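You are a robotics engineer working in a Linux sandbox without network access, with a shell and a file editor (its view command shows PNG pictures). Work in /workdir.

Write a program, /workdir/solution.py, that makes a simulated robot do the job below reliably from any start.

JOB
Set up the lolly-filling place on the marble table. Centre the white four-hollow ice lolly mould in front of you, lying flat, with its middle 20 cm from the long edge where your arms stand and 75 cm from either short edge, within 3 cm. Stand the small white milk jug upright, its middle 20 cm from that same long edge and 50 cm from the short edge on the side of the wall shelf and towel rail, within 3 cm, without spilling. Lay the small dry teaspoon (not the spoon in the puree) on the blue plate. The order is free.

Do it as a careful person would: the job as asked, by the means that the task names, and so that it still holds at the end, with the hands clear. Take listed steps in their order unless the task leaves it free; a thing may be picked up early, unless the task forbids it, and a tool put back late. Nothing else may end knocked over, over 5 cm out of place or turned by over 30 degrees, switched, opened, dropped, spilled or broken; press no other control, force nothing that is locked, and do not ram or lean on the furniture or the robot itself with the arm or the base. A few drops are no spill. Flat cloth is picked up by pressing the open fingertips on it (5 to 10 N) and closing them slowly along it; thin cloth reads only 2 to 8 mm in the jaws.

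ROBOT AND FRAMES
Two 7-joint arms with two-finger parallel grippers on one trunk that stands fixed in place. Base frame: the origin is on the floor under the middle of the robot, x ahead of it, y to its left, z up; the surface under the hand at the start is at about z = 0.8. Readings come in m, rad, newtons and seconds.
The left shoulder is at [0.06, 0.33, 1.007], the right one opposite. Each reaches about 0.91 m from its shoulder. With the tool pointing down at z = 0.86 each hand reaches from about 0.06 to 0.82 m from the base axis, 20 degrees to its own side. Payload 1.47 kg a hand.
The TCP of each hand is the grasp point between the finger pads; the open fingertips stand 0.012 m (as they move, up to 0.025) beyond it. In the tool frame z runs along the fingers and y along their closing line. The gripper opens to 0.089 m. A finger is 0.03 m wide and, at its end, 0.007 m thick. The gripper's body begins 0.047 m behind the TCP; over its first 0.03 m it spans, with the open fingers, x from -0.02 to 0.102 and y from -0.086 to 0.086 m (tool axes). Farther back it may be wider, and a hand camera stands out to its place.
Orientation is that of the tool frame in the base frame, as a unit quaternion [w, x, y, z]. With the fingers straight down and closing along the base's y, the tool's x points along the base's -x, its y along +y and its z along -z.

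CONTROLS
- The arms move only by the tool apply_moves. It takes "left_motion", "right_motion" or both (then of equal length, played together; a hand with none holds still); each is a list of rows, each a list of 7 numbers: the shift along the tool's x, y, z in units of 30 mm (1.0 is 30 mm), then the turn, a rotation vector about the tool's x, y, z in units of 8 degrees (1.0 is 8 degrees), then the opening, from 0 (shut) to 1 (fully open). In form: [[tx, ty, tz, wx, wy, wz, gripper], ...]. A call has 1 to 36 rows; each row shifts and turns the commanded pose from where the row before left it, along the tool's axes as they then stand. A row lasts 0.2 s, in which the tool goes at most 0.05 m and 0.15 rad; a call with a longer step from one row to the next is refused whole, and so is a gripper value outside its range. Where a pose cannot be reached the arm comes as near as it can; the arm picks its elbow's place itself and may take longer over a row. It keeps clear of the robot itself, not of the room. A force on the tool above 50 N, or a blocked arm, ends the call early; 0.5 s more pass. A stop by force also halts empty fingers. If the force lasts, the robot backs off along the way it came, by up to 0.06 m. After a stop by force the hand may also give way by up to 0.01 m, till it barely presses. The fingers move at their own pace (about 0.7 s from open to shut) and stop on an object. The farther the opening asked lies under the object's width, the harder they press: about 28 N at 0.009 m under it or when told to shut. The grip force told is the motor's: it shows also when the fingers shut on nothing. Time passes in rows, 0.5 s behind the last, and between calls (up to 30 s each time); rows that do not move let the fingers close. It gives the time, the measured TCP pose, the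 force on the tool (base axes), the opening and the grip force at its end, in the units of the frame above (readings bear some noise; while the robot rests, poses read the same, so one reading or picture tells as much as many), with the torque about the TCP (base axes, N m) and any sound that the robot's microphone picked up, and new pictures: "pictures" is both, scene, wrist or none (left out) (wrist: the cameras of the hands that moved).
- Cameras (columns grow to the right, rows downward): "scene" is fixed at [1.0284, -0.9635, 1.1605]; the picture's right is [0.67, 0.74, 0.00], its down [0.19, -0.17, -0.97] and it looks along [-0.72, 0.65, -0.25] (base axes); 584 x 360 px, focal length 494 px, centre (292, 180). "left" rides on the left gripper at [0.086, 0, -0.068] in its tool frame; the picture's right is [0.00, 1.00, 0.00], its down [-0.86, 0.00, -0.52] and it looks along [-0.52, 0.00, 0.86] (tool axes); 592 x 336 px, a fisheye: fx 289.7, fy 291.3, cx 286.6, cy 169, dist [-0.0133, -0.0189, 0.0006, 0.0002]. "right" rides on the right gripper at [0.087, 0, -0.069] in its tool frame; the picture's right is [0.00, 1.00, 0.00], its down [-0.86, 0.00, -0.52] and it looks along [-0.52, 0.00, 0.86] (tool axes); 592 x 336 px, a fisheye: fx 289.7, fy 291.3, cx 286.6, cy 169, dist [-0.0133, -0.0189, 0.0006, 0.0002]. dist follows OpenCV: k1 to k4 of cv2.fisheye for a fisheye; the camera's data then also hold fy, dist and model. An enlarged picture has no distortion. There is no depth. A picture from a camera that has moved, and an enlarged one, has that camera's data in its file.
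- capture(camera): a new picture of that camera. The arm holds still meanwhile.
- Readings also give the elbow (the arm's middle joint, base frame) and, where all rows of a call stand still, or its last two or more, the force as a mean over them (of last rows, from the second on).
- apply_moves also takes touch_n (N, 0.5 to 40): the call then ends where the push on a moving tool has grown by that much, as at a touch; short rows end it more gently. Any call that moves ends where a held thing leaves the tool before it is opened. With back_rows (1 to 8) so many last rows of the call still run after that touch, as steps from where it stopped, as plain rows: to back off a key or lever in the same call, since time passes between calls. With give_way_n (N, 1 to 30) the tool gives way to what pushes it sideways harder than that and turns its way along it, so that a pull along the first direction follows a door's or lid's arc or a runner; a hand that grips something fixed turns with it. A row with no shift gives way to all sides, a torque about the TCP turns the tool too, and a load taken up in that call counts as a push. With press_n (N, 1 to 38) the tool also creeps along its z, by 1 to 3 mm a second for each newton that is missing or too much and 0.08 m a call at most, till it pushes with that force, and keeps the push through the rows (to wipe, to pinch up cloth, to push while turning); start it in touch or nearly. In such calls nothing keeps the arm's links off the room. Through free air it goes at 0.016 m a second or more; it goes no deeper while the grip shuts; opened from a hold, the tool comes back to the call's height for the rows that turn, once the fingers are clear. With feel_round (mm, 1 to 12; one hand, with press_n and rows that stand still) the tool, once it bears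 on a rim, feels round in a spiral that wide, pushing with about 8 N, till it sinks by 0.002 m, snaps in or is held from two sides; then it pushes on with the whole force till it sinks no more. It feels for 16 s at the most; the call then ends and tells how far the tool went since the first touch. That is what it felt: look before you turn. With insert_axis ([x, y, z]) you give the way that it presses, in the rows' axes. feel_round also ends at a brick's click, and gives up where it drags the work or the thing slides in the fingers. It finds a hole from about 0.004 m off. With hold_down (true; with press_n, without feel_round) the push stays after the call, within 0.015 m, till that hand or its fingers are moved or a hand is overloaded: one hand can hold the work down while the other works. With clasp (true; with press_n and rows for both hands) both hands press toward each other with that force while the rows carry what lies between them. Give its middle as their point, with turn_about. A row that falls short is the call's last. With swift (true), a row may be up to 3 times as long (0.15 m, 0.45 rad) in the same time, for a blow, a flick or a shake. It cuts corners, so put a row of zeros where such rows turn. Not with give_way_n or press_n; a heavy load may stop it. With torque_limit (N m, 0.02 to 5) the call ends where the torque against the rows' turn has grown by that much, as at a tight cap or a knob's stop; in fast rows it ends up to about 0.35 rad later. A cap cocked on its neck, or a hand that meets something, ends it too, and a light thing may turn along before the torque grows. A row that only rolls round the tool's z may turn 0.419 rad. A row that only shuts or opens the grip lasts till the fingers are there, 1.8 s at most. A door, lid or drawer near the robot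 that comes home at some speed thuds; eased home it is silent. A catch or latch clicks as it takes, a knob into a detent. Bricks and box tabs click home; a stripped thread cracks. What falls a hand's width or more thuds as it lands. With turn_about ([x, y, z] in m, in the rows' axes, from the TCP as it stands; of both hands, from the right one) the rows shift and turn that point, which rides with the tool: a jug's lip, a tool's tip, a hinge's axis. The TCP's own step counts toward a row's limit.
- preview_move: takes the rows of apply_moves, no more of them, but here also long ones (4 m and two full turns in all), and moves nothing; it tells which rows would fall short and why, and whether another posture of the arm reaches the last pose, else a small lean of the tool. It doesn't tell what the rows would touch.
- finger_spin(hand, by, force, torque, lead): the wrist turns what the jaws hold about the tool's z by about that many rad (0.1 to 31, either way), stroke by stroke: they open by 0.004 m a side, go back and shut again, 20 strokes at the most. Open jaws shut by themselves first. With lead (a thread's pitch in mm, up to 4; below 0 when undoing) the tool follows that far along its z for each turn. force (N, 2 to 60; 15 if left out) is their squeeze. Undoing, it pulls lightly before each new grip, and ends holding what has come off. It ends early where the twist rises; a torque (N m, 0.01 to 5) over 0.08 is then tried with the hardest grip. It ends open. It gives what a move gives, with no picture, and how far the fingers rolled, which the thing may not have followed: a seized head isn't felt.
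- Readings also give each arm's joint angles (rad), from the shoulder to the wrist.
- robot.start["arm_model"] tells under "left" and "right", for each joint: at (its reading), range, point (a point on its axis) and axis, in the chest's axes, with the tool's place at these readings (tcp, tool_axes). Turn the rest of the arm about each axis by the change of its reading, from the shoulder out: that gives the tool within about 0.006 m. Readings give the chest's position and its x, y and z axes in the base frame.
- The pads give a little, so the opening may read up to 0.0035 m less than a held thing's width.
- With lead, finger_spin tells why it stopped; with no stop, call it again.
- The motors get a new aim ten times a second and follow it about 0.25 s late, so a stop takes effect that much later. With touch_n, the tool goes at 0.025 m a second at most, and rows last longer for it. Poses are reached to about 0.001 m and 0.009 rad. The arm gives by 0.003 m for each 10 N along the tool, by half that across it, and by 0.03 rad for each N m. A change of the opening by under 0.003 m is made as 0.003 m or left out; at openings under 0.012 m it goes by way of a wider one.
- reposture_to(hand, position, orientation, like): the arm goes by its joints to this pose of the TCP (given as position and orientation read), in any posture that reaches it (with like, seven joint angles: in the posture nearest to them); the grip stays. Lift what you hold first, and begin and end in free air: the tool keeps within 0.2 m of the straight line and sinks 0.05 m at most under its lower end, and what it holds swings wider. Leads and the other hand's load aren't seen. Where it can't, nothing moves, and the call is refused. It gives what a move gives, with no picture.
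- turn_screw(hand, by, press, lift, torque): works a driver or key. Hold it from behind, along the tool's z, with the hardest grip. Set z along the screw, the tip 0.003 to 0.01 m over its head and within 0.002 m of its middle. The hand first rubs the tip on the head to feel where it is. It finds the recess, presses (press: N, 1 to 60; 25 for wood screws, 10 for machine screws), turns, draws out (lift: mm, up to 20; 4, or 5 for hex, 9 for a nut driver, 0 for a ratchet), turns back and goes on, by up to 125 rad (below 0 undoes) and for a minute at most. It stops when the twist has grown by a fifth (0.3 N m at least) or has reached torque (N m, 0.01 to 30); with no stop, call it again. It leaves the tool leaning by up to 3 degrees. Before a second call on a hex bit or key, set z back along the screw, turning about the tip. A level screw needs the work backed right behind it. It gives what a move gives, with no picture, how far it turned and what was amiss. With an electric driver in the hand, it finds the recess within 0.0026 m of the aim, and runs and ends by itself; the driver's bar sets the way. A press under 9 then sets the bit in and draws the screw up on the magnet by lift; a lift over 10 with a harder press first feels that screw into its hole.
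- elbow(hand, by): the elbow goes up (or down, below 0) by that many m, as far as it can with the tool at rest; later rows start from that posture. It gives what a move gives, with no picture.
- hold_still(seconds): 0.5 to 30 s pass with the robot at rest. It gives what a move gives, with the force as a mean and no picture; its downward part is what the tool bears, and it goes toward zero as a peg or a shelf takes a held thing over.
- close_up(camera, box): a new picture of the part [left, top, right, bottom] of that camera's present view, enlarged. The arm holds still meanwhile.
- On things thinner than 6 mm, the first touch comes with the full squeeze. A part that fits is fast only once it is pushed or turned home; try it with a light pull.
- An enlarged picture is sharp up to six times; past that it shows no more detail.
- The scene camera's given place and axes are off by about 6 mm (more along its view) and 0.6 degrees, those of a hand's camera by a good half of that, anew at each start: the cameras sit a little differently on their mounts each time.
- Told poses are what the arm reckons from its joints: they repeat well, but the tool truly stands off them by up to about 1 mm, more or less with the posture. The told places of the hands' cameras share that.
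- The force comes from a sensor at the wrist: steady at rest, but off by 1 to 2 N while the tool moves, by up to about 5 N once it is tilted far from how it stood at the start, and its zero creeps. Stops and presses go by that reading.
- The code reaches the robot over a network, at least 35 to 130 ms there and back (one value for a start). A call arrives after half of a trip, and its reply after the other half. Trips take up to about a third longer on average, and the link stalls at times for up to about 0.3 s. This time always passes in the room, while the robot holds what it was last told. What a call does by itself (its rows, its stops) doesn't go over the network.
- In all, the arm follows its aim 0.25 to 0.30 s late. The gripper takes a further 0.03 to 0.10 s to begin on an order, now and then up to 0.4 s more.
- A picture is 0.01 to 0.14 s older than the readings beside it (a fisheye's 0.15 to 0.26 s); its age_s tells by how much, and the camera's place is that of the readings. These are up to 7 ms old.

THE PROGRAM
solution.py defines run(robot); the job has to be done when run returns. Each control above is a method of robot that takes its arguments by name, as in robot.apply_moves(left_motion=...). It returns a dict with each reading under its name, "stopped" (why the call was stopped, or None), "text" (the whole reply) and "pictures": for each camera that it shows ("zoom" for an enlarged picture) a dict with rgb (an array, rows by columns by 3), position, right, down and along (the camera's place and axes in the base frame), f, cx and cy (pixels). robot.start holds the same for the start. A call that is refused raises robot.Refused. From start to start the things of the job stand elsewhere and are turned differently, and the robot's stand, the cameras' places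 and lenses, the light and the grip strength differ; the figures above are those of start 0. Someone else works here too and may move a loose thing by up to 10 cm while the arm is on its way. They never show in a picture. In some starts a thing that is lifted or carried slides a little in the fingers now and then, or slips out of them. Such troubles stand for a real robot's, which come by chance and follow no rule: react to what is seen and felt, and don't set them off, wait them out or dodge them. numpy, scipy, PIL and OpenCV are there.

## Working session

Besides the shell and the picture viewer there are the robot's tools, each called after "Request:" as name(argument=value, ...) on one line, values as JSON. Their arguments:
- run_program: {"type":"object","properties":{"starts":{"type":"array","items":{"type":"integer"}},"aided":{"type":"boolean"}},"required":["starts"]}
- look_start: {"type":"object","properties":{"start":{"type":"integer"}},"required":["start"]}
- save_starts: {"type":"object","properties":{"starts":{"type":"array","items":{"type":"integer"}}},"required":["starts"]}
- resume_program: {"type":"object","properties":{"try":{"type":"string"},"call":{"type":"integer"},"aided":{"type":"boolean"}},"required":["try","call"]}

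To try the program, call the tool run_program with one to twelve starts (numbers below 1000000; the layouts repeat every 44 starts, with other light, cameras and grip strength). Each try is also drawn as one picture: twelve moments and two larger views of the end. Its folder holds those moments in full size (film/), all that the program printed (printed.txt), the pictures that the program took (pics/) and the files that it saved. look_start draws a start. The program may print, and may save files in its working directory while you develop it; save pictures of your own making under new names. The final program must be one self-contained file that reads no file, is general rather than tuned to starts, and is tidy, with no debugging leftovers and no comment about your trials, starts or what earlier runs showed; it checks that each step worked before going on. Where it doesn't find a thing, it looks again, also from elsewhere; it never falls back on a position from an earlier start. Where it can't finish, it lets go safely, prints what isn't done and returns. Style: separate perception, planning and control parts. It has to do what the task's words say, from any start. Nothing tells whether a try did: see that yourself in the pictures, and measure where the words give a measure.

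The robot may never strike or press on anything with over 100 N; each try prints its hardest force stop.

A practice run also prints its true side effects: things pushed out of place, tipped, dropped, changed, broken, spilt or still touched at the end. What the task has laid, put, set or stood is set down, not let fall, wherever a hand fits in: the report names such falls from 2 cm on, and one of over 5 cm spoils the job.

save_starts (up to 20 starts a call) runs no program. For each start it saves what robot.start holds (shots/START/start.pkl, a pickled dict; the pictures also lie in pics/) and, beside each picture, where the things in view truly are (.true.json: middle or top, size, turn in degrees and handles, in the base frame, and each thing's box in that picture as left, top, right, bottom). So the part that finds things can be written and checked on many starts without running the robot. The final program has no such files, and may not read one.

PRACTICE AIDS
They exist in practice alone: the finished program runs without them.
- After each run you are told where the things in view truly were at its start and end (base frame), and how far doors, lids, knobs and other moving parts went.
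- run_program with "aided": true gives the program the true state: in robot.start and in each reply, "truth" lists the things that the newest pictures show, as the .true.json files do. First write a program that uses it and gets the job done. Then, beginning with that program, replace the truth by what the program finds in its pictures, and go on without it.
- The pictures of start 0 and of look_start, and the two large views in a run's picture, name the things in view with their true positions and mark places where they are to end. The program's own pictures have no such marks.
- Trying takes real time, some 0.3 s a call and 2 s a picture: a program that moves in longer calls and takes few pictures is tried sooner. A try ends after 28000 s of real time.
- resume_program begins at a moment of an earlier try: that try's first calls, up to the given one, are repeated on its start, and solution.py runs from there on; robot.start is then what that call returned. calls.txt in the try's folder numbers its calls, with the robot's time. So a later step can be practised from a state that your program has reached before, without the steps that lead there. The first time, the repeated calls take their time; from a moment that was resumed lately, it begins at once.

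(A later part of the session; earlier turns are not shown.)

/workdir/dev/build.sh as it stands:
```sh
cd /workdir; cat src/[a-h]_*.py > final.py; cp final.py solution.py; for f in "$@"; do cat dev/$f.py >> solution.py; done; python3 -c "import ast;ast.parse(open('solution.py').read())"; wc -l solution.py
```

```bash
cd /workdir && grep -n -v "cand\|look" runs/009_start23/trace.txt | cut -c1-230 | sed -n 20,140p; cat runs/009_start23/printed.txt
```

```text
36:left to [ 0.696  -0.0954  0.9714] v 0.2 t None err [-0.0036 -0.0018  0.0001]  [-0.1, -0.1, -0.6] 0.0219 q7 -1.171 elb 1.1609 81.2 
39:  match teaspoon 1 True (0.68, array([ 0.7006, -0.0998]), -93)
40:left to [ 0.697  -0.0971  0.8914] v 0.08 t None err [ 0.0002  0.0001 -0.0005]  [-0.3, 0.1, -1.1] 0.0219 q7 -1.304 elb 1.1419 84.0 
43:  unmoved True
44:left to [ 0.697  -0.0971  0.8514] v 0.025 t 4.0 err [0.0006 0.0001 0.0003]  [-0.1, -0.1, -0.5] 0.0219 q7 -1.332 elb 1.1309 87.1 
47:  unmoved True
48:left to [ 0.6976 -0.097   0.8264] v 0.008 t 3.0 err [0.0003 0.0005 0.0045] stopped in row 16 (left hand): the force on the tool changed [-0.4, -0.1, -0.1] 0.0219 q7 -1.347 elb 1.1229 91.4 
49:left to [ 0.6979 -0.0965  0.8319] v 0.01 t None err [-0.0001  0.0002  0.    ]  [0.1, -0.3, -0.8] 0.0219 q7 -1.347 elb 1.1229 92.2 
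50:grip 0.013 0.0127 [-0.1, 0.1, -0.7]
51:left to [ 0.6977 -0.0963  0.8239] v 0.008 t 3.0 err [ 0.     -0.0001  0.0063] stopped in row 3 (left hand): the force on the tool changed  [-0.1, 0.0, 0.0] 0.0127 q7 -1.339 elb 1.1229 95.2 
52:left to [ 0.6977 -0.0964  0.8312] v 0.01 t None err [0.0002 0.     0.0001]  [0.0, 0.1, -0.5] 0.0127 q7 -1.339 elb 1.1241 96.0 
53:grip 0.0 0.0059 [0.3, -0.1, 0.1]
54:left to [ 0.698  -0.0963  0.8414] v 0.03 t None err [-0.0003 -0.0001 -0.0008]  [0.4, -0.1, -1.1] 0.0059 q7 -1.339 elb 1.127 99.4 
55:left to [0.4287 0.4267 0.8614] v 0.1 t None err [-0.0078 -0.3259 -0.0189] stopped in row 22 (left hand): the held thing left the tool; [-0.1, -0.1, 0.5] 0.0 q7 1.588 elb 1.2228 109.9 
56:>>> teaspoon: it slipped out of the fingers
57:grip 0.022 0.0219 [1.0, 0.4, 2.6]
58:left to [0.4207 0.1008 0.9714] v 0.08 t None err [ 0.0004 -0.0001  0.    ]  [0.1, 0.1, 0.7] 0.0219 q7 1.59 elb 1.2549 114.9 
61:  match teaspoon 1 False (0.68, array([0.4186, 0.1045]), 67)
63:left to [0.4186 0.1045 1.03  ] v 0.2 t None err [-0.0008 -0.0001 -0.0013]  [-0.3, 0.0, 0.0] 0.0888 q7 -1.531 elb 1.294 121.9 
65:left to [0.4186 0.1045 1.03  ] v 0.2 t None err [ 0.0005  0.0001 -0.0003]  [-0.3, 0.3, -0.4] 0.0888 q7 -0.374 elb 1.277 125.4 
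67:left to [0.4186 0.1045 1.03  ] v 0.2 t None err [ 0.0002 -0.0001  0.0004]  [-0.1, 0.2, -0.2] 0.0888 q7 0.71 elb 1.23 128.9 
70:  match teaspoon 3 True (0.54, array([0.4175, 0.0483]), 72)
71:== end of go
72:PLAN teaspoon (('left', 3.141592653589793, 0.008), array([0., 0.]), 'floor', 0.0, 0.06, True, 1.35, array([0.4312, 0.4305]), 177, np.float64(0.03000000000000002))
73:left to [0.42   0.0559 0.965 ] v 0.2 t None err [-0.0003 -0.0003  0.0006]  [0.5, -0.2, 0.0] 0.0216 q7 -1.372 elb 1.2992 135.6 
76:  match teaspoon 1 True (0.64, array([0.4153, 0.0429]), 74)
77:left to [0.4175 0.0505 0.885 ] v 0.08 t None err [ 0.0006  0.0003 -0.0004]  [0.3, 0.2, 0.0] 0.0216 q7 -1.012 elb 1.292 138.4 
80:  unmoved True
81:left to [0.4175 0.0505 0.845 ] v 0.025 t 4.0 err [-0.0001 -0.0003  0.0004]  [0.0, 0.0, 0.1] 0.0216 q7 -0.892 elb 1.28 141.6 
84:  unmoved True
85:left to [0.4174 0.0502 0.82  ] v 0.008 t 3.0 err [0.0006 0.0002 0.0061] stopped in row 14 (left hand): the force on the tool changed [0.0, 0.0, 0.4] 0.0216 q7 -0.85 elb 1.2739 145.3 
86:left to [0.418  0.0504 0.8271] v 0.01 t None err [ 0.     -0.0001  0.    ]  [0.0, -0.1, -0.1] 0.0216 q7 -0.853 elb 1.2751 146.1 
87:grip 0.0 0.0065 [0.2, 0.1, -0.1]
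88:left to [0.4181 0.0502 0.835 ] v 0.03 t None err [-0.0006  0.0005 -0.0002]  [0.0, -0.3, -0.1] 0.0065 q7 -0.871 elb 1.2769 149.7 
89:left to [0.4232 0.4309 0.855 ] v 0.1 t None err [ 0.0014  0.0003 -0.0001]  [-0.3, -0.2, 0.2] 0.0065 q7 -0.501 elb 1.3008 156.1 
92:  match plate 1 True (0.71, array([0.43  , 0.4301]), -165)
93:left to [0.4246 0.4312 0.819 ] v 0.008 t 3.5 err [-0.0002 -0.0004  0.0155] stopped in row 15 (left hand): the force on the tool changed [0.1, -0.3, 0.9] 0.0065 q7 -0.452 elb 1.301 159.8 
94:grip 0.022 0.0219 [0.2, -0.1, 0.4]
95:left to [0.4244 0.4308 0.965 ] v 0.08 t None err [ 0.0002 -0.0004  0.    ]  [0.1, -0.2, -0.1] 0.0219 q7 -0.607 elb 1.288 164.7 
98:  match teaspoon 1 True (0.61, array([0.432, 0.433]), 175)
101:  match plate 1 True (0.94, array([0.4295, 0.4311]), -178)
102:== end of go
103:PLAN mould (('left', 0.0, 0.0), array([0., 0.]), 'floor', 0.0, 0.02, True, 1.12, array([0.438, 0.15 ]), 0, np.float64(0.028999999999999998))
104:left to [0.6653 0.0664 0.9759] v 0.2 t None err [ 0.0019  0.0014 -0.0005]  [0.0, 0.0, 0.2] 0.04 q7 -0.072 elb 1.146 169.3 
107:  match mould 1 True (0.55, array([0.6681, 0.0633]), -47)
108:left to [0.6681 0.0633 0.9059] v 0.08 t None err [ 0.      0.0001 -0.0007]  [0.4, 0.3, 0.2] 0.04 q7 -0.021 elb 1.13 172.1 
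111:  unmoved True
112:left to [0.6681 0.0633 0.8639] v 0.025 t 4.0 err [0.     0.0001 0.0002]  [0.3, 0.1, 0.3] 0.04 q7 0.003 elb 1.1171 175.4 
115:  unmoved True
116:left to [0.6681 0.0633 0.8359] v 0.02 t 4.0 err [ 0.     -0.0002  0.0003]  [0.5, 0.0, 0.0] 0.04 q7 0.026 elb 1.107 178.7 
117:grip 0.0 0.0208 [0.1, -0.4, 0.0]
118:left to [0.668  0.063  0.8499] v 0.03 t None err [ 0.0002 -0.0003  0.0002]  [0.2, 0.3, -1.2] 0.0208 q7 0.019 elb 1.112 182.3 
119:left to [0.438  0.15   0.8499] v 0.08 t None err [ 0.0681 -0.0402  0.    ] stopped in row 20 (left hand): the held thing left the tool; [-0.3, 0.0, 0.4] 0.0 q7 -0.433 elb 1.1689 186.8 
120:>>> mould: it slipped out of the fingers
121:grip 0.04 0.04 [-0.6, 0.4, 3.0]
122:left to [0.5063 0.1094 0.9759] v 0.08 t None err [ 0.0009  0.0002 -0.0015]  [-0.2, -0.1, 0.0] 0.04 q7 -0.52 elb 1.2039 191.6 
125:  match mould 1 True (0.62, array([0.5367, 0.1072]), -106)
126:== end of go
127:PLAN mould (('right', 3.141592653589793, 0.0), array([0., 0.]), 'floor', 0.0, 0.03, True, 0.42, array([0.438, 0.15 ]), 0, np.float64(0.014))
128:left to [0.33 0.58 1.1 ] v 0.2 t None err [-0.0016 -0.0007  0.0001]  [0.0, 0.2, 0.6] 0.0888 q7 0.67 elb 1.2031 197.9 
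129:right to [0.5367 0.1072 0.9759] v 0.2 t None err [-0.0013  0.0006  0.0011]  [-0.2, -0.2, 0.2] 0.0405 q7 -0.461 elb 1.2051 202.9 
132:  match mould 1 True (0.65, array([0.5388, 0.1079]), -106)
133:right to [0.5388 0.1079 0.9059] v 0.08 t None err [-0.0001  0.0004 -0.0007]  [-0.4, 0.2, -0.1] 0.0405 q7 -0.456 elb 1.1992 205.7 
136:  unmoved True
137:right to [0.5388 0.1079 0.8639] v 0.025 t 4.0 err [-0.0002 -0.0001  0.0006]  [-0.1, -0.3, -0.1] 0.0405 q7 -0.442 elb 1.1901 209.1 
140:  unmoved True
141:right to [0.5388 0.1079 0.8359] v 0.02 t 4.0 err [-0.0005  0.0003 -0.0002]  [-0.3, -0.3, 0.1] 0.0405 q7 -0.428 elb 1.1838 212.2 
142:grip 0.0 0.02 [-1.0, 0.4, 0.5]
143:right to [0.5382 0.1084 0.8499] v 0.03 t None err [ 0.0002 -0.0001 -0.0002]  [-0.3, -0.4, -1.2] 0.02 q7 -0.431 elb 1.188 216.1 
144:right to [0.438  0.15   0.8499] v 0.08 t None err [ 0.021  -0.023   0.0006] stopped in row 12 (right hand): the held thing left the tool [-0.1, -1.1, 1.3] 0.0 q7 -1.299 elb 1.2149 219.0 
145:>>> mould: it slipped out of the fingers
146:grip 0.04 0.04 [0.0, -0.2, 0.2]
147:right to [0.4589 0.1271 0.9759] v 0.08 t None err [ 0.0005 -0.0004  0.0004]  [-0.8, 0.1, -0.2] 0.04 q7 -1.347 elb 1.2371 223.8 
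150:  match mould 1 True (0.71, array([0.4809, 0.1275]), -64)
151:== end of go
152:PLAN mould (('right', 0.0, 0.0), array([0., 0.]), 'floor', 0.0, 0.1, True, 0.3, array([0.438, 0.15 ]), 0, np.float64(0.014))
153:left to [0.33 0.58 1.1 ] v 0.2 t None err [-0.0001  0.      0.0001]  [-0.2, -0.5, 0.1] 0.0888 q7 0.667 elb 1.2039 226.8 
154:right to [0.4809 0.1275 0.9759] v 0.2 t None err [-0.0005  0.0007 -0.0001]  [-0.4, -0.2, -0.3] 0.04 q7 1.946 elb 1.232 233.4 
157:  match mould 1 True (0.55, array([0.4808, 0.1248]), -65)
158:right to [0.4808 0.1248 0.9059] v 0.08 t None err [ 0.0001 -0.0005 -0.0002]  [-0.4, -0.1, 0.2] 0.04 q7 1.96 elb 1.2279 236.1 
161:  unmoved True
162:right to [0.4808 0.1248 0.8639] v 0.025 t 4.0 err [ 0.0001  0.0002 -0.0001]  [-0.3, 0.0, 0.1] 0.04 q7 1.951 elb 1.2181 239.4 
165:  unmoved True
166:right to [0.4808 0.1248 0.8359] v 0.02 t 4.0 err [-0.0002 -0.0005  0.0004]  [-0.5, 0.2, 0.0] 0.04 q7 1.951 elb 1.2109 242.4 
167:grip 0.0 0.0205 [-0.3, -0.3, -0.2]
168:right to [0.4806 0.1243 0.8499] v 0.03 t None err [0.0003 0.0008 0.0006] stopped in row 6 (right hand): the held thing left the tool; [-0.5, -0.5, 1.2] 0.0 q7 1.951 elb 1.2149 246.6 
169:>>> mould: it slipped out of the fingers
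170:grip 0.04 0.04 [-0.5, -0.1, 0.1]
171:right to [0.4809 0.1251 0.9759] v 0.08 t None err [-0.0002  0.0002 -0.0004]  [-0.2, -0.1, -0.2] 0.04 q7 1.953 elb 1.234 251.4 
174:  match mould 1 True (0.53, array([0.4823, 0.125 ]), -65)
175:== end of go
176:PLAN mould (('left', 0.0, 0.0), array([0., 0.]), 'floor', 0.0, 0.08, True, 0.3, array([0.438, 0.15 ]), 0, np.float64(0.014))
177:right to [ 0.33 -0.58  1.1 ] v 0.2 t None err [ 0.     -0.0007  0.0011]  [-0.2, 0.0, -0.2] 0.0888 q7 0.391 elb 1.2658 257.9 
178:left to [0.4823 0.125  0.9759] v 0.2 t None err [ 0.0003  0.     -0.0005]  [0.0, -0.1, 0.4] 0.0397 q7 -0.148 elb 1.2401 262.3 
181:  match mould 1 True (0.53, array([0.482 , 0.1254]), -65)
182:left to [0.482  0.1254 0.9059] v 0.08 t None err [-0.0001  0.0004  0.    ]  [0.3, 0.1, 0.5] 0.0397 q7 -0.105 elb 1.2259 265.0 
185:  unmoved True
186:left to [0.482  0.1254 0.8639] v 0.025 t 4.0 err [-0.0002  0.0002  0.0002]  [0.2, 0.1, 0.0] 0.0397 q7 -0.077 elb 1.219 268.4 
189:  unmoved True
190:left to [0.482  0.1254 0.8359] v 0.02 t 4.0 err [-0.0004  0.0001  0.0001]  [0.2, 0.2, 0.7] 0.0397 q7 -0.044 elb 1.212 271.6 
191:grip 0.0 0.0205 [-0.2, 0.1, 1.0]
192:left to [0.4816 0.1255 0.8499] v 0.03 t None err [ 0.0002  0.     -0.0004]  [0.0, 0.0, -0.5] 0.0205 q7 -0.058 elb 1.216 275.2 
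193:left to [0.438  0.15   0.8499] v 0.08 t None err [0.0008 0.0002 0.0003]  [0.0, 0.0, -0.5] 0.0205 q7 0.923 elb 1.2669 278.6 
194:left to [0.4388 0.1502 0.8299] v 0.008 t 3.5 err [-0.0004 -0.0006  0.0057] stopped in row 11 (left hand): the force on the tool changed [0.5, 0.1, 0.1] 0.0205 q7 0.935 elb 1.265 281.5 
195:grip 0.04 0.04 [0.3, 0.2, 0.5]
196:left to [0.4384 0.1496 0.9759] v 0.08 t None err [ 0.0001 -0.0002 -0.0001]  [0.2, -0.3, 0.0] 0.04 q7 0.878 elb 1.2691 286.3 
199:  match mould 1 True (0.65, array([0.4427, 0.1514]), 0)
200:== end of go
201:PLAN jug (('left', 0.0, 0.0), array([0., 0.]), 'floor', 0.0, 0.02, True, 0.25, array([ 0.4278, -0.0905]), -89, np.float64(0.014))
202:right to [ 0.33 -0.58  1.1 ] v 0.2 t None err [ 0.0007  0.0006 -0.0001]  [-0.2, 0.0, 0.2] 0.0888 q7 0.393 elb 1.2659 288.9 
203:left to [ 0.3486 -0.2483  1.027 ] v 0.2 t None err [-0.      0.0003  0.0009]  [0.1, 0.3, 0.4] 0.0888 q7 -0.543 elb 1.1972 293.2 
206:  match jug 1 True (0.7, array([ 0.35 , -0.249]), -89)
207:left to [ 0.35  -0.249  0.962] v 0.08 t None err [-0.0002 -0.0002 -0.0007]  [0.2, 0.6, 0.5] 0.0888 q7 -0.567 elb 1.201 295.9 
210:  unmoved True
211:left to [ 0.35  -0.249  0.932] v 0.025 t 4.0 err [-0.0001  0.0008 -0.0002]  [0.5, -0.1, 0.1] 0.0888 q7 -0.574 elb 1.2029 298.7 
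214:  unmoved True
215:left to [ 0.35  -0.249  0.887] v 0.02 t 4.0 err [-0.0003 -0.0007  0.0008]  [0.3, 0.4, 0.3] 0.0888 q7 -0.588 elb 1.1962 302.7 
216:grip 0.05 0.0624 [-1.3, 0.2, 0.4]
217:left to [ 0.3496 -0.2497  0.901 ] v 0.03 t None err [ 0.0006 -0.0001 -0.0006]  [0.0, 0.3, -3.6] 0.0624 q7 -0.583 elb 1.197 306.5 
218:left to [ 0.4278 -0.0905  0.901 ] v 0.025 t 4.0 err [-0.0004  0.0003  0.0015]  [0.1, 0.0, -3.7] 0.0616 q7 -0.831 elb 1.26 316.6 
219:left to [ 0.4274 -0.0902  0.881 ] v 0.008 t 3.5 err [ 0.0007 -0.0003  0.0106] stopped in row 10 (left hand): the force on the tool changed [0.3, -0.4, -2.5] 0.0616 q7 -0.836 elb 1.2579 319.1 
teaspoon: it slipped out of the fingers
teaspoon: not made out from above, looking from other sides
mould: it slipped out of the fingers
mould: it slipped out of the fingers
mould: it slipped out of the fingers
The mould, the jug and the teaspoon are in place.
```

```bash
cd /workdir && bash dev/build.sh tail
```

```text
1241 solution.py
```

Request:
run_program(starts=[10,1,6,13,4,7,8,9])

```text
start 10: the program ran to its end; ended at 243 s after 98 calls; force stops 0; side effects: none; picture: runs/010_start10/film.png
truly, at the start (base frame, m): milk jug middle [0.4, -0.468, 0.85], turned -90.0 degrees; marble table top [0.7, -0.05, 0.8], turned -90.0 degrees; teaspoon middle [0.75, -0.3, 0.807], turned -90.0 degrees; dessert plate top [0.48, 0.23, 0.806], turned -90.0 degrees; ice lolly mould middle [0.704, -0.122, 0.813], turned -137.0 degrees; side plate middle [0.48, 0.23, 0.81], turned -90.0 degrees; spoon middle [0.719, 0.146, 0.857], turned -50.0 degrees; bowl middle [0.752, 0.107, 0.837], turned -90.0 degrees; lolly stick middle [0.614, -0.435, 0.821], turned -87.0 degrees; lolly stick middle [0.634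, -0.435, 0.821], turned -92.0 degrees; lolly stick middle [0.655, -0.435, 0.821], turned -88.0 degrees; saucer middle [0.645, -0.435, 0.81], turned -90.0 degrees; dial middle [0.62, 0.42, 0.848], turned to 0.0 degrees (shut 0.0, open 355.0); kitchen timer middle [0.62, 0.42, 0.817], turned -102.0 degrees; lolly stick middle [0.676, -0.435, 0.821], turned -94.0 degrees
truly, at the end (base frame, m): milk jug middle [0.476, -0.308, 0.85], turned -88.0 degrees; marble table top [0.7, -0.05, 0.8], turned -90.0 degrees; teaspoon middle [0.477, 0.231, 0.813], turned 179.0 degrees; dessert plate top [0.48, 0.23, 0.806], turned -90.0 degrees; ice lolly mould middle [0.467, -0.05, 0.813], turned -90.0 degrees; banana middle [0.6, 0.58, 0.819], turned -78.0 degrees; dial middle [0.62, 0.42, 0.848], turned to 0.0 degrees (shut 0.0, open 355.0); lolly stick middle [0.614, -0.435, 0.821], turned -87.0 degrees; kitchen timer middle [0.62, 0.42, 0.817], turned -102.0 degrees; lolly stick middle [0.634, -0.435, 0.821], turned -92.0 degrees
truly, parts that move: dial turns from 0 (shut) to 355 (open) degrees: 0 at the start, 0 to 0 on the way, 0 at the end; kitchen scale tare button slides from 0 (shut) to 2 (open) mm: -0 at the start, -0 to -0 on the way, -0 at the end
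teaspoon: it does not show where it was
The mould, the jug and the teaspoon are in place.

start 1: the program ran to its end; ended at 242 s after 95 calls; force stops 0; side effects: none; picture: runs/010_start1/film.png
truly, at the start (base frame, m): milk jug middle [0.4, -0.418, 0.85], turned -90.0 degrees; marble table top [0.7, 0.0, 0.8], turned -90.0 degrees; teaspoon middle [0.75, -0.25, 0.807], turned -90.0 degrees; dessert plate top [0.48, 0.28, 0.806], turned -90.0 degrees; ice lolly mould middle [0.704, -0.072, 0.813], turned -137.0 degrees; lolly stick middle [0.614, -0.385, 0.821], turned -87.0 degrees; lolly stick middle [0.634, -0.385, 0.821], turned -92.0 degrees; lolly stick middle [0.655, -0.385, 0.821], turned -88.0 degrees; saucer middle [0.645, -0.385, 0.81], turned -90.0 degrees; lolly stick middle [0.676, -0.385, 0.821], turned -94.0 degrees; side plate middle [0.48, 0.28, 0.81], turned -90.0 degrees; spoon middle [0.719, 0.196, 0.857], turned -50.0 degrees; bowl middle [0.752, 0.157, 0.837], turned -90.0 degrees
truly, at the end (base frame, m): milk jug middle [0.476, -0.262, 0.85], turned -88.0 degrees; marble table top [0.7, 0.0, 0.8], turned -90.0 degrees; teaspoon middle [0.479, 0.28, 0.813], turned -34.0 degrees; dessert plate top [0.48, 0.28, 0.806], turned -90.0 degrees; ice lolly mould middle [0.468, -0.002, 0.813], turned -90.0 degrees; banana middle [0.6, 0.63, 0.819], turned -78.0 degrees; dial middle [0.62, 0.47, 0.848], turned to 0.0 degrees (shut 0.0, open 355.0); kitchen timer middle [0.62, 0.47, 0.817], turned -102.0 degrees; lolly stick middle [0.614, -0.385, 0.821], turned -87.0 degrees; side plate middle [0.48, 0.28, 0.81], turned -90.0 degrees
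truly, parts that move: dial turns from 0 (shut) to 355 (open) degrees: 0 at the start, 0 to 0 on the way, 0 at the end; kitchen scale tare button slides from 0 (shut) to 2 (open) mm: -0 at the start, -0 to -0 on the way, -0 at the end
teaspoon: it does not show where it was
teaspoon: the carry was stopped short
The mould, the jug and the teaspoon are in place.

start 6: the program ran to its end; ended at 268 s after 102 calls; force stops 0; side effects: none; picture: runs/010_start6/film.png
truly, at the start (base frame, m): milk jug middle [0.35, -0.368, 0.85], turned -90.0 degrees; marble table top [0.65, 0.05, 0.8], turned -90.0 degrees; teaspoon middle [0.7, -0.2, 0.807], turned -90.0 degrees; dessert plate top [0.43, 0.33, 0.806], turned -90.0 degrees; ice lolly mould middle [0.654, -0.022, 0.813], turned -137.0 degrees; lolly stick middle [0.564, -0.335, 0.821], turned -87.0 degrees; side plate middle [0.43, 0.33, 0.81], turned -90.0 degrees; lolly stick middle [0.584, -0.335, 0.821], turned -92.0 degrees; lolly stick middle [0.605, -0.335, 0.821], turned -88.0 degrees; saucer middle [0.595, -0.335, 0.81], turned -90.0 degrees; lolly stick middle [0.626, -0.335, 0.821], turned -94.0 degrees; spoon middle [0.669, 0.246, 0.857], turned -50.0 degrees; bowl middle [0.702, 0.207, 0.837], turned -90.0 degrees
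truly, at the end (base frame, m): milk jug middle [0.429, -0.21, 0.85], turned -89.0 degrees; marble table top [0.65, 0.05, 0.8], turned -90.0 degrees; teaspoon middle [0.428, 0.329, 0.813], turned 165.0 degrees; dessert plate top [0.43, 0.33, 0.806], turned -90.0 degrees; ice lolly mould middle [0.418, 0.047, 0.813], turned -90.0 degrees; dial middle [0.57, 0.52, 0.848], turned to 0.0 degrees (shut 0.0, open 355.0); banana middle [0.55, 0.68, 0.819], turned -78.0 degrees; kitchen timer middle [0.57, 0.52, 0.817], turned -102.0 degrees; side plate middle [0.43, 0.33, 0.81], turned -90.0 degrees; silicone spatula middle [0.62, -0.57, 0.806], turned -8.0 degrees; lolly stick middle [0.564, -0.335, 0.821], turned -87.0 degrees; lolly stick middle [0.584, -0.335, 0.821], turned -92.0 degrees
truly, parts that move: dial turns from 0 (shut) to 355 (open) degrees: 0 at the start, 0 to 0 on the way, 0 at the end; kitchen scale tare button slides from 0 (shut) to 2 (open) mm: -0 at the start, -0 to -0 on the way, -0 at the end
The mould, the jug and the teaspoon are in place.

start 13: the program ran to its end; ended at 262 s after 102 calls; force stops 0; side effects: none; picture: runs/010_start13/film.png
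truly, at the start (base frame, m): milk jug middle [0.3, -0.468, 0.85], turned -90.0 degrees; marble table top [0.6, -0.05, 0.8], turned -90.0 degrees; teaspoon middle [0.65, -0.3, 0.807], turned -90.0 degrees; dessert plate top [0.38, 0.23, 0.806], turned -90.0 degrees; ice lolly mould middle [0.604, -0.122, 0.813], turned -137.0 degrees; lolly stick middle [0.514, -0.435, 0.821], turned -87.0 degrees; lolly stick middle [0.534, -0.435, 0.821], turned -92.0 degrees; lolly stick middle [0.555, -0.435, 0.821], turned -88.0 degrees; saucer middle [0.545, -0.435, 0.81], turned -90.0 degrees; lolly stick middle [0.576, -0.435, 0.821], turned -94.0 degrees; side plate middle [0.38, 0.23, 0.81], turned -90.0 degrees; spoon middle [0.619, 0.146, 0.857], turned -50.0 degrees; bowl middle [0.652, 0.107, 0.837], turned -90.0 degrees; silicone spatula middle [0.57, -0.67, 0.806], turned -8.0 degrees
truly, at the end (base frame, m): milk jug middle [0.376, -0.31, 0.85], turned -92.0 degrees; marble table top [0.6, -0.05, 0.8], turned -90.0 degrees; teaspoon middle [0.381, 0.234, 0.813], turned 163.0 degrees; dessert plate top [0.38, 0.23, 0.806], turned -90.0 degrees; ice lolly mould middle [0.369, -0.05, 0.813], turned -90.0 degrees; banana middle [0.5, 0.58, 0.819], turned -78.0 degrees; dial middle [0.52, 0.42, 0.848], turned to 0.0 degrees (shut 0.0, open 355.0); lolly stick middle [0.514, -0.435, 0.821], turned -87.0 degrees; lolly stick middle [0.534, -0.435, 0.821], turned -92.0 degrees; kitchen timer middle [0.52, 0.42, 0.817], turned -102.0 degrees; lolly stick middle [0.555, -0.435, 0.821], turned -88.0 degrees; saucer middle [0.545, -0.435, 0.81], turned -90.0 degrees; lolly stick middle [0.576, -0.435, 0.821], turned -94.0 degrees; silicone spatula middle [0.57, -0.67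, 0.806], turned -8.0 degrees
truly, parts that move: dial turns from 0 (shut) to 355 (open) degrees: 0 at the start, 0 to 0 on the way, 0 at the end; kitchen scale tare button slides from 0 (shut) to 2 (open) mm: -0 at the start, -0 to -0 on the way, -0 at the end
mould: it slipped out of the fingers
The mould, the jug and the teaspoon are in place.

start 4: the program ran to its end; ended at 241 s after 98 calls; force stops 0; side effects: none; picture: runs/010_start4/film.png
truly, at the start (base frame, m): milk jug middle [0.3, -0.418, 0.85], turned -90.0 degrees; marble table top [0.6, 0.0, 0.8], turned -90.0 degrees; teaspoon middle [0.65, -0.25, 0.807], turned -90.0 degrees; dessert plate top [0.38, 0.28, 0.806], turned -90.0 degrees; ice lolly mould middle [0.604, -0.072, 0.813], turned -137.0 degrees; spoon middle [0.619, 0.196, 0.857], turned -50.0 degrees; bowl middle [0.652, 0.157, 0.837], turned -90.0 degrees; side plate middle [0.38, 0.28, 0.81], turned -90.0 degrees; lolly stick middle [0.514, -0.385, 0.821], turned -87.0 degrees; lolly stick middle [0.534, -0.385, 0.821], turned -92.0 degrees; lolly stick middle [0.555, -0.385, 0.821], turned -88.0 degrees; saucer middle [0.545, -0.385, 0.81], turned -90.0 degrees; lolly stick middle [0.576, -0.385, 0.821], turned -94.0 degrees; lettuce middle [0.808, 0.119, 0.844], turned -90.0 degrees; dial middle [0.52, 0.47, 0.848], turned to 0.0 degrees (shut 0.0, open 355.0)
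truly, at the end (base frame, m): milk jug middle [0.376, -0.258, 0.85], turned -89.0 degrees; marble table top [0.6, 0.0, 0.8], turned -90.0 degrees; teaspoon middle [0.381, 0.279, 0.813], turned -180.0 degrees; dessert plate top [0.38, 0.28, 0.806], turned -90.0 degrees; ice lolly mould middle [0.367, 0.002, 0.813], turned -90.0 degrees; banana middle [0.5, 0.63, 0.819], turned -78.0 degrees; dial middle [0.52, 0.47, 0.848], turned to 0.0 degrees (shut 0.0, open 355.0); kitchen timer middle [0.52, 0.47, 0.817], turned -102.0 degrees; lolly stick middle [0.514, -0.385, 0.821], turned -87.0 degrees; lolly stick middle [0.534, -0.385, 0.821], turned -92.0 degrees; silicone spatula middle [0.57, -0.62, 0.806], turned -8.0 degrees; lolly stick middle [0.555, -0.385, 0.821], turned -88.0 degrees; saucer middle [0.545, -0.385, 0.81], turned -90.0 degrees; lolly stick middle [0.576, -0.385, 0.821], turned -94.0 degrees; side plate middle [0.38, 0.28, 0.81], turned -90.0 degrees
truly, parts that move: dial turns from 0 (shut) to 355 (open) degrees: 0 at the start, 0 to 0 on the way, 0 at the end; kitchen scale tare button slides from 0 (shut) to 2 (open) mm: -0 at the start, -0 to -0 on the way, -0 at the end
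The mould, the jug and the teaspoon are in place.

start 7: the program ran to its end; ended at 280 s after 111 calls; force stops 0; side effects: none; picture: runs/010_start7/film.png
truly, at the start (base frame, m): milk jug middle [0.3, -0.268, 0.85], turned -90.0 degrees; marble table top [0.6, 0.15, 0.8], turned -90.0 degrees; teaspoon middle [0.65, -0.1, 0.807], turned -90.0 degrees; dessert plate top [0.38, 0.43, 0.806], turned -90.0 degrees; ice lolly mould middle [0.604, 0.078, 0.813], turned -137.0 degrees; spoon middle [0.619, 0.346, 0.857], turned -50.0 degrees; side plate middle [0.38, 0.43, 0.81], turned -90.0 degrees; bowl middle [0.652, 0.307, 0.837], turned -90.0 degrees; lolly stick middle [0.514, -0.235, 0.821], turned -87.0 degrees; lolly stick middle [0.534, -0.235, 0.821], turned -92.0 degrees; lolly stick middle [0.555, -0.235, 0.821], turned -88.0 degrees; saucer middle [0.545, -0.235, 0.81], turned -90.0 degrees; lolly stick middle [0.576, -0.235, 0.821], turned -94.0 degrees; dial middle [0.52, 0.62, 0.848], turned to 0.0 degrees (shut 0.0, open 355.0); lettuce middle [0.808, 0.269, 0.844], turned -90.0 degrees; kitchen timer middle [0.52, 0.62, 0.817], turned -102.0 degrees
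truly, at the end (base frame, m): milk jug middle [0.377, -0.111, 0.85], turned -89.0 degrees; marble table top [0.6, 0.15, 0.8], turned -90.0 degrees; teaspoon middle [0.381, 0.427, 0.813], turned 166.0 degrees; dessert plate top [0.38, 0.43, 0.806], turned -90.0 degrees; ice lolly mould middle [0.366, 0.147, 0.813], turned -90.0 degrees; dial middle [0.52, 0.62, 0.848], turned to 0.0 degrees (shut 0.0, open 355.0); side plate middle [0.38, 0.43, 0.81], turned -90.0 degrees; kitchen timer middle [0.52, 0.62, 0.817], turned -102.0 degrees; banana middle [0.5, 0.78, 0.819], turned -78.0 degrees; silicone spatula middle [0.57, -0.47, 0.806], turned -8.0 degrees
truly, parts that move: dial turns from 0 (shut) to 355 (open) degrees: 0 at the start, 0 to 0 on the way, 0 at the end
teaspoon: it does not show where it was
The mould, the jug and the teaspoon are in place.

start 8: the program ran to its end; ended at 257 s after 103 calls; force stops 0; side effects: none; picture: runs/010_start8/film.png
truly, at the start (base frame, m): milk jug middle [0.35, -0.418, 0.85], turned -90.0 degrees; marble table top [0.65, 0.0, 0.8], turned -90.0 degrees; teaspoon middle [0.7, -0.25, 0.807], turned -90.0 degrees; dessert plate top [0.43, 0.28, 0.806], turned -90.0 degrees; ice lolly mould middle [0.654, -0.072, 0.813], turned -137.0 degrees; lolly stick middle [0.564, -0.385, 0.821], turned -87.0 degrees; lolly stick middle [0.584, -0.385, 0.821], turned -92.0 degrees; lolly stick middle [0.605, -0.385, 0.821], turned -88.0 degrees; saucer middle [0.595, -0.385, 0.81], turned -90.0 degrees; lolly stick middle [0.626, -0.385, 0.821], turned -94.0 degrees; side plate middle [0.43, 0.28, 0.81], turned -90.0 degrees; spoon middle [0.669, 0.196, 0.857], turned -50.0 degrees; bowl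 middle [0.702, 0.157, 0.837], turned -90.0 degrees; silicone spatula middle [0.62, -0.62, 0.806], turned -8.0 degrees; dial middle [0.57, 0.47, 0.848], turned to 0.0 degrees (shut 0.0, open 355.0); lettuce middle [0.858, 0.119, 0.844], turned -90.0 degrees
truly, at the end (base frame, m): milk jug middle [0.429, -0.26, 0.85], turned -86.0 degrees; marble table top [0.65, 0.0, 0.8], turned -90.0 degrees; teaspoon middle [0.431, 0.282, 0.813], turned 165.0 degrees; dessert plate top [0.43, 0.28, 0.806], turned -90.0 degrees; ice lolly mould middle [0.416, -0.001, 0.813], turned -90.0 degrees; banana middle [0.55, 0.63, 0.819], turned -78.0 degrees; dial middle [0.57, 0.47, 0.848], turned to 0.0 degrees (shut 0.0, open 355.0); kitchen timer middle [0.57, 0.47, 0.817], turned -102.0 degrees; lolly stick middle [0.564, -0.385, 0.821], turned -87.0 degrees; lolly stick middle [0.584, -0.385, 0.821], turned -92.0 degrees; side plate middle [0.43, 0.28, 0.81], turned -90.0 degrees; lolly stick middle [0.605, -0.385, 0.821], turned -88.0 degrees; saucer middle [0.595, -0.385, 0.81], turned -90.0 degrees; silicone spatula middle [0.62, -0.62, 0.806], turned -8.0 degrees
truly, parts that move: dial turns from 0 (shut) to 355 (open) degrees: 0 at the start, 0 to 0 on the way, 0 at the end; kitchen scale tare button slides from 0 (shut) to 2 (open) mm: -0 at the start, -0 to -0 on the way, -0 at the end
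The mould, the jug and the teaspoon are in place.

start 9: the program ran to its end; ended at 319 s after 136 calls; force stops 0; side effects: none; picture: runs/010_start9/film.png
truly, at the start (base frame, m): milk jug middle [0.3, -0.368, 0.85], turned -90.0 degrees; marble table top [0.6, 0.05, 0.8], turned -90.0 degrees; teaspoon middle [0.65, -0.2, 0.807], turned -90.0 degrees; dessert plate top [0.38, 0.33, 0.806], turned -90.0 degrees; ice lolly mould middle [0.604, -0.022, 0.813], turned -137.0 degrees; lolly stick middle [0.514, -0.335, 0.821], turned -87.0 degrees; spoon middle [0.619, 0.246, 0.857], turned -50.0 degrees; lolly stick middle [0.534, -0.335, 0.821], turned -92.0 degrees; bowl middle [0.652, 0.207, 0.837], turned -90.0 degrees; lolly stick middle [0.555, -0.335, 0.821], turned -88.0 degrees; saucer middle [0.545, -0.335, 0.81], turned -90.0 degrees; lolly stick middle [0.576, -0.335, 0.821], turned -94.0 degrees; side plate middle [0.38, 0.33, 0.81], turned -90.0 degrees; lettuce middle [0.808, 0.169, 0.844], turned -90.0 degrees
truly, at the end (base frame, m): milk jug middle [0.376, -0.207, 0.85], turned -90.0 degrees; marble table top [0.6, 0.05, 0.8], turned -90.0 degrees; teaspoon middle [0.383, 0.331, 0.813], turned -8.0 degrees; dessert plate top [0.38, 0.33, 0.806], turned -90.0 degrees; ice lolly mould middle [0.366, 0.048, 0.813], turned -90.0 degrees; dial middle [0.52, 0.52, 0.848], turned to 0.0 degrees (shut 0.0, open 355.0); banana middle [0.5, 0.68, 0.819], turned -78.0 degrees; kitchen timer middle [0.52, 0.52, 0.817], turned -102.0 degrees; side plate middle [0.38, 0.33, 0.81], turned -90.0 degrees; silicone spatula middle [0.57, -0.57, 0.806], turned -8.0 degrees; lolly stick middle [0.514, -0.335, 0.821], turned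 -87.0 degrees; lolly stick middle [0.534, -0.335, 0.821], turned -92.0 degrees; lolly stick middle [0.555, -0.335, 0.821], turned -88.0 degrees; saucer middle [0.545, -0.335, 0.81], turned -90.0 degrees; lolly stick middle [0.576, -0.335, 0.821], turned -94.0 degrees
truly, parts that move: dial turns from 0 (shut) to 355 (open) degrees: 0 at the start, 0 to 0 on the way, 0 at the end; kitchen scale tare button slides from 0 (shut) to 2 (open) mm: -0 at the start, -0 to -0 on the way, -0 at the end
teaspoon: it does not show where it was
teaspoon: it slipped out of the fingers
mould: it slipped out of the fingers
jug: the carry was stopped short
The mould, the jug and the teaspoon are in place.
```

```bash
cd /workdir && grep -v "cand\|look" runs/010_start1/trace.txt | cut -c1-250 | sed -n 19,75p; echo; grep -v "cand\|look" runs/010_start9/trace.txt | cut -c1-250 | sed -n '/PLAN jug/,$p' | head -50
```

```text
PLAN teaspoon (('right', 3.141592653589793, 0.008), array([ 0., -6.]), 'floor', 0.0, 0.6, False, 4.5, array([ 0.4505, -0.0074]), -239, np.float64(0.01000000000000006))
left to [0.33 0.58 1.1 ] v 0.2 t None err [-0.0007  0.0002  0.0002]  [-0.5, 0.1, -0.5] 0.0889 q7 0.002 elb 1.2991 80.4 
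right to [ 0.748  -0.2554  0.9667] v 0.2 t None err [-0.0004  0.0018  0.0002]  [-0.3, 0.2, -0.2] 0.0216 q7 -1.618 elb 1.177 85.6 
  match teaspoon 1 True (0.72, array([ 0.7508, -0.2491]), -88)
right to [ 0.7484 -0.2571  0.8867] v 0.08 t None err [-0.0001  0.     -0.0002]  [0.0, 0.4, -0.4] 0.0216 q7 -1.677 elb 1.1681 88.4 
  unmoved True
right to [ 0.7484 -0.2571  0.8467] v 0.025 t 4.0 err [-0.0004 -0.0001 -0.    ]  [-0.2, 0.2, 0.2] 0.0216 q7 -1.688 elb 1.1589 91.5 
  unmoved False
>>> teaspoon: it does not show where it was
right to [ 0.748  -0.2572  0.9667] v 0.08 t None err [0.0004 0.0003 0.0007]  [0.0, 0.1, -0.7] 0.022 q7 -1.632 elb 1.176 94.7 
  match teaspoon 1 True (0.56, array([ 0.7971, -0.3037]), -95)
== end of go
PLAN teaspoon (('right', 0.0, 0.008), array([-10.,  12.]), 'floor', 0.0, 1.56, True, 4.04, array([0.4813, 0.281 ]), -35, np.float64(0.04))
right to [ 0.7909 -0.3156  0.9704] v 0.2 t None err [-0.0001 -0.0004 -0.0001]  [-0.1, 0.0, -0.4] 0.022 q7 1.372 elb 1.144 102.1 
  match teaspoon 1 True (0.68, array([ 0.7967, -0.3059]), -96)
right to [ 0.7902 -0.3176  0.8904] v 0.08 t None err [ 0.0006  0.0016 -0.0002]  [-0.1, 0.5, 0.3] 0.022 q7 1.295 elb 1.1351 104.7 
  unmoved True
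right to [ 0.7902 -0.3176  0.8504] v 0.025 t 4.0 err [-0.0002 -0.0016 -0.0001]  [-0.2, 0.2, 0.0] 0.022 q7 1.269 elb 1.125 107.8 
  unmoved True
right to [ 0.79   -0.3192  0.8254] v 0.008 t 3.0 err [ 0.0003 -0.0001  0.0049] stopped in row 16 (right hand): the force on the tool change [-0.4, 0.3, 0.5] 0.022 q7 1.257 elb 1.118 112.0 
right to [ 0.7903 -0.3193  0.8313] v 0.01 t None err [ 0.0001 -0.0002  0.    ]  [-0.2, 0.0, 0.0] 0.022 q7 1.257 elb 1.1189 112.8 
grip 0.013 0.0128 [-0.4, 0.2, -0.2]
right to [ 0.7904 -0.3195  0.8234] v 0.008 t 3.0 err [-0.0001  0.0003  0.006 ] stopped in row 5 (right hand): the force on the tool changed [-0.4, 0.3, 0.3] 0.0128 q7 1.257 elb 1.118 116.2 
right to [ 0.7903 -0.3192  0.8304] v 0.01 t None err [0. 0. 0.]  [-0.4, 0.1, -0.2] 0.0128 q7 1.257 elb 1.118 117.1 
grip 0.0 0.0064 [-0.2, 0.3, -0.2]
right to [ 0.7903 -0.3192  0.8704] v 0.03 t None err [ 0.0003  0.0003 -0.0006]  [-0.4, 0.0, -0.6] 0.0059 q7 1.292 elb 1.132 121.5 
right to [0.4885 0.2697 0.8604] v 0.1 t None err [-0.0029 -0.0012  0.0041]  [-0.1, 0.0, -0.2] 0.0059 q7 1.253 elb 1.1369 134.3 
>>> teaspoon: the carry was stopped short
right to [0.4856 0.2685 0.8244] v 0.008 t 3.5 err [-0.0001  0.0002  0.0194] stopped in row 16 (right hand): the force on the tool change [-0.4, 0.2, 0.5] 0.0059 q7 1.243 elb 1.1312 138.1 
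grip 0.022 0.022 [-0.1, 0.3, 0.0]
right to [0.4855 0.2687 0.9704] v 0.08 t None err [ 0.     -0.0005 -0.0002]  [-0.3, 0.5, 0.0] 0.022 q7 1.358 elb 1.1429 142.7 
  match teaspoon 1 True (0.65, array([0.4764, 0.2797]), -35)
  match plate 1 True (0.89, array([0.4786, 0.2801]), 176)
== end of go
PLAN mould (('right', 0.0, 0.0), array([20., -0.]), 'floor', 0.0, 0.46, True, 1.66, array([ 0.486, -0.002]), 0, np.float64(0.028999999999999998))
right to [ 0.7113 -0.0774  0.977 ] v 0.2 t None err [ 0.0002  0.0001 -0.0002]  [-0.2, 0.0, -0.4] 0.04 q7 1.147 elb 1.1631 147.8 
  match mould 1 True (0.65, array([ 0.7163, -0.0852]), -47)
right to [ 0.7107 -0.0792  0.907 ] v 0.08 t None err [-0.0005  0.0001  0.0002]  [0.0, -0.3, -0.5] 0.04 q7 1.164 elb 1.1567 150.6 
  unmoved True
right to [ 0.7107 -0.0792  0.865 ] v 0.025 t 4.0 err [-0.0005 -0.0001 -0.    ]  [-0.1, -0.2, -0.3] 0.04 q7 1.152 elb 1.1479 154.1 
  unmoved True
right to [ 0.7107 -0.0792  0.837 ] v 0.02 t 4.0 err [-0.0002  0.      0.0004]  [-0.7, -0.1, -0.3] 0.04 q7 1.169 elb 1.1359 157.2 
grip 0.0 0.0191 [-1.0, -0.4, -0.1]
right to [ 0.7105 -0.0793  0.866 ] v 0.03 t None err [ 0.0006 -0.0007 -0.    ]  [-0.4, -0.4, -1.9] 0.0191 q7 1.164 elb 1.1458 161.4 
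right to [ 0.4778 -0.002   0.851 ] v 0.08 t None err [-0.0009  0.0006 -0.0013]  [-0.5, 0.2, -1.7] 0.018 q7 0.853 elb 1.2759 167.0 
right to [ 0.4769 -0.0014  0.831 ] v 0.008 t 3.5 err [0.0005 0.     0.0127] stopped in row 7 (right hand): the force on the tool changed [-0.4, 0.1, -0.1] 0.018 q7 0.855 elb 1.2738 168.9 
grip 0.04 0.0405 [-0.4, -0.2, -0.3]
right to [ 0.4774 -0.0014  0.977 ] v 0.08 t None err [ 0.001  -0.0003  0.0007]  [-0.5, 0.1, 0.0] 0.0405 q7 0.918 elb 1.2991 173.7 
  match mould 1 True (0.66, array([ 0.4872, -0.0028]), 0)
== end of go
PLAN jug (('right', 0.0, 0.0), array([0., 0.]), 'floor', 0.0, 0.06, True, 0.29, array([ 0.4752, -0.2425]), -85, np.float64(0.014))
right to [ 0.3993 -0.4014  1.027 ] v 0.2 t None err [-0.0001 -0.0004  0.0001]  [0.1, 0.4, -0.2] 0.0884 q7 1.726 elb 1.2571 179.1 
  match jug 1 True (0.71, array([ 0.3997, -0.3992]), -88)
right to [ 0.3997 -0.3992  0.962 ] v 0.08 t None err [ 0.0004  0.0002 -0.0001]  [0.2, -0.2, -0.4] 0.0884 q7 1.791 elb 1.2589 181.8 
  unmoved True
right to [ 0.3997 -0.3992  0.932 ] v 0.025 t 4.0 err [0.     0.0002 0.0002]  [-0.3, -0.3, -0.4] 0.0884 q7 1.789 elb 1.2611 184.5 
  unmoved True

PLAN jug (('right', 0.0, 0.0), array([0., 0.]), 'floor', 0.0, 0.07, True, 0.35, array([ 0.3757, -0.1905]), -88, np.float64(0.014))
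left to [0.33 0.58 1.1 ] v 0.2 t None err [-0.0004  0.0001  0.0001]  [0.1, -0.3, 0.2] 0.0887 q7 0.026 elb 1.2982 228.8 
right to [ 0.2973 -0.3513  1.027 ] v 0.2 t None err [ 0.0004  0.0002 -0.0005]  [-0.1, 0.2, -0.6] 0.0887 q7 1.73 elb 1.2271 231.4 
  match jug 1 True (0.69, array([ 0.3013, -0.3488]), -89)
right to [ 0.3013 -0.3488  0.962 ] v 0.08 t None err [-0.0006 -0.0003  0.0003]  [-0.1, 0.2, -0.2] 0.0887 q7 1.751 elb 1.2291 234.1 
  unmoved True
right to [ 0.3013 -0.3488  0.932 ] v 0.025 t 4.0 err [0.0001 0.     0.0002]  [0.1, 0.1, -0.4] 0.0887 q7 1.763 elb 1.231 237.1 
  unmoved True
right to [ 0.3013 -0.3488  0.887 ] v 0.02 t 4.0 err [ 0.0004  0.     -0.0001]  [0.1, 0.2, -0.3] 0.0887 q7 1.749 elb 1.244 241.2 
grip 0.05 0.0629 [-1.7, 0.7, 0.6]
right to [ 0.3013 -0.3487  0.901 ] v 0.03 t None err [ 0.0007 -0.0004  0.0009]  [0.2, 1.4, 0.9] 0.0619 q7 1.756 elb 1.238 245.0 
right to [ 0.3757 -0.1905  0.901 ] v 0.025 t 4.0 err [-0.0734 -0.1583  0.001 ] stopped in row 3 (right hand): the force on the tool changed [-0.6, -0.3, 0.9] 0.0619 q7 1.758 elb 1.2388 246.2 
>>> jug: the carry was stopped short
right to [ 0.3023 -0.3488  0.881 ] v 0.008 t 3.5 err [-0.0001 -0.0001  0.021 ] stopped in row 2 (right hand): the force on the tool changed [-0.1, -0.3, -0.1] 0.0619 q7 1.758 elb 1.239 247.3 
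grip 0.089 0.0887 [0.0, 0.4, -0.7]
right to [ 0.3022 -0.3489  1.027 ] v 0.08 t None err [-0.0003  0.0006 -0.0007]  [-0.1, 0.3, -0.4] 0.0887 q7 1.74 elb 1.231 252.0 
  match jug 1 True (0.66, array([ 0.3027, -0.35  ]), -89)
== end of go
PLAN jug (('right', 3.141592653589793, 0.0), array([0., 0.]), 'floor', 0.0, 0.08, True, 0.35, array([ 0.3758, -0.1905]), -89, np.float64(0.014))
right to [ 0.3027 -0.35    1.027 ] v 0.2 t None err [ 0.0005 -0.001  -0.0006]  [-0.5, 0.3, -0.3] 0.0887 q7 -0.756 elb 1.1131 259.2 
  match jug 1 True (0.66, array([ 0.3036, -0.3519]), -90)
right to [ 0.3036 -0.3519  0.962 ] v 0.08 t None err [0.0003 0.0007 0.0001]  [-0.4, 0.0, -0.1] 0.0887 q7 -0.737 elb 1.0872 261.9 
  unmoved True
right to [ 0.3036 -0.3519  0.932 ] v 0.025 t 4.0 err [-0.0004  0.0001  0.0002]  [-0.4, 0.4, -0.4] 0.0887 q7 -0.742 elb 1.0712 264.9 
  unmoved True
right to [ 0.3036 -0.3519  0.887 ] v 0.02 t 4.0 err [-0.0001  0.0002 -0.0001]  [-0.3, 0.3, -0.2] 0.0887 q7 -0.74 elb 1.058 268.9 
grip 0.05 0.0629 [-1.6, -0.4, 0.0]
right to [ 0.3032 -0.3517  0.901 ] v 0.03 t None err [ 0.0001  0.     -0.0002]  [-0.2, 0.2, -4.0] 0.0619 q7 -0.742 elb 1.063 272.8 
right to [ 0.3758 -0.1905  0.901 ] v 0.025 t 4.0 err [ 0.0006  0.0001 -0.0003]  [-0.2, 0.3, -4.1] 0.0619 q7 -0.384 elb 1.162 282.8 
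right to [ 0.3764 -0.1904  0.881 ] v 0.008 t 3.5 err [ 0.     -0.0005  0.0087] stopped in row 10 (right hand): the force on the tool change [0.1, 0.3, -3.3] 0.0619 q7 -0.38 elb 1.1621 285.4 
grip 0.089 0.0887 [-0.1, 0.3, -0.5]
right to [ 0.3764 -0.1909  1.027 ] v 0.08 t None err [-0.0003 -0.0004  0.0005]  [0.0, 0.1, -0.3] 0.0884 q7 -0.442 elb 1.187 290.3 
  match jug 1 True (0.65, array([ 0.3765, -0.1926]), -88)
== end of go
right to [ 0.34   -0.2492  1.122 ] v 0.2 t None err [ 0.     -0.0004 -0.0008]  [0.0, 0.5, -1.5] 0.0887 q7 -0.518 elb 1.1019 293.0 
right to [ 0.3624 -0.12    1.2067] v 0.2 t None err [-0.0001 -0.0003  0.0007]  [-0.6, -0.1, -0.1] 0.0887 q7 0.963 elb 1.2809 297.7 
right to [ 0.33 -0.58  1.1 ] v 0.2 t None err [ 0.0002 -0.0007  0.0019]  [-0.1, 0.0, -0.4] 0.0887 q7 0.745 elb 1.183 301.4 
left to [0.34   0.2492 1.122 ] v 0.2 t None err [-0.0007 -0.0009 -0.0007]  [-0.1, -0.4, 0.7] 0.0887 q7 -1.496 elb 1.266 306.9 
left to [0.3624 0.12   1.2067] v 0.2 t None err [ 0.0007  0.0001 -0.0005]  [-0.2, -0.1, -0.2] 0.0887 q7 0.304 elb 1.261 311.6 
  match plate 4 True (0.89, array([0.3807, 0.3316]), 16)
  match teaspoon 4 True (0.69, array([0.3802, 0.3329]), -8)
  match mould 4 True (0.57, array([0.3843, 0.0495]), 1)
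  match jug 4 True (0.67, array([ 0.3761, -0.1905]), -88)
right to [ 0.33 -0.58  1.1 ] v 0.2 t None err [0.0005 0.     0.0007]  [-0.3, 0.2, -0.5] 0.0887 q7 0.747 elb 1.1809 314.8 
left to [0.33 0.58 1.1 ] v 0.2 t None err [-0.0005  0.0005  0.    ]  [-0.3, -0.5, 0.0] 0.0887 q7 0.009 elb 1.299 318.5 
>>> The mould, the jug and the teaspoon are in place.
```

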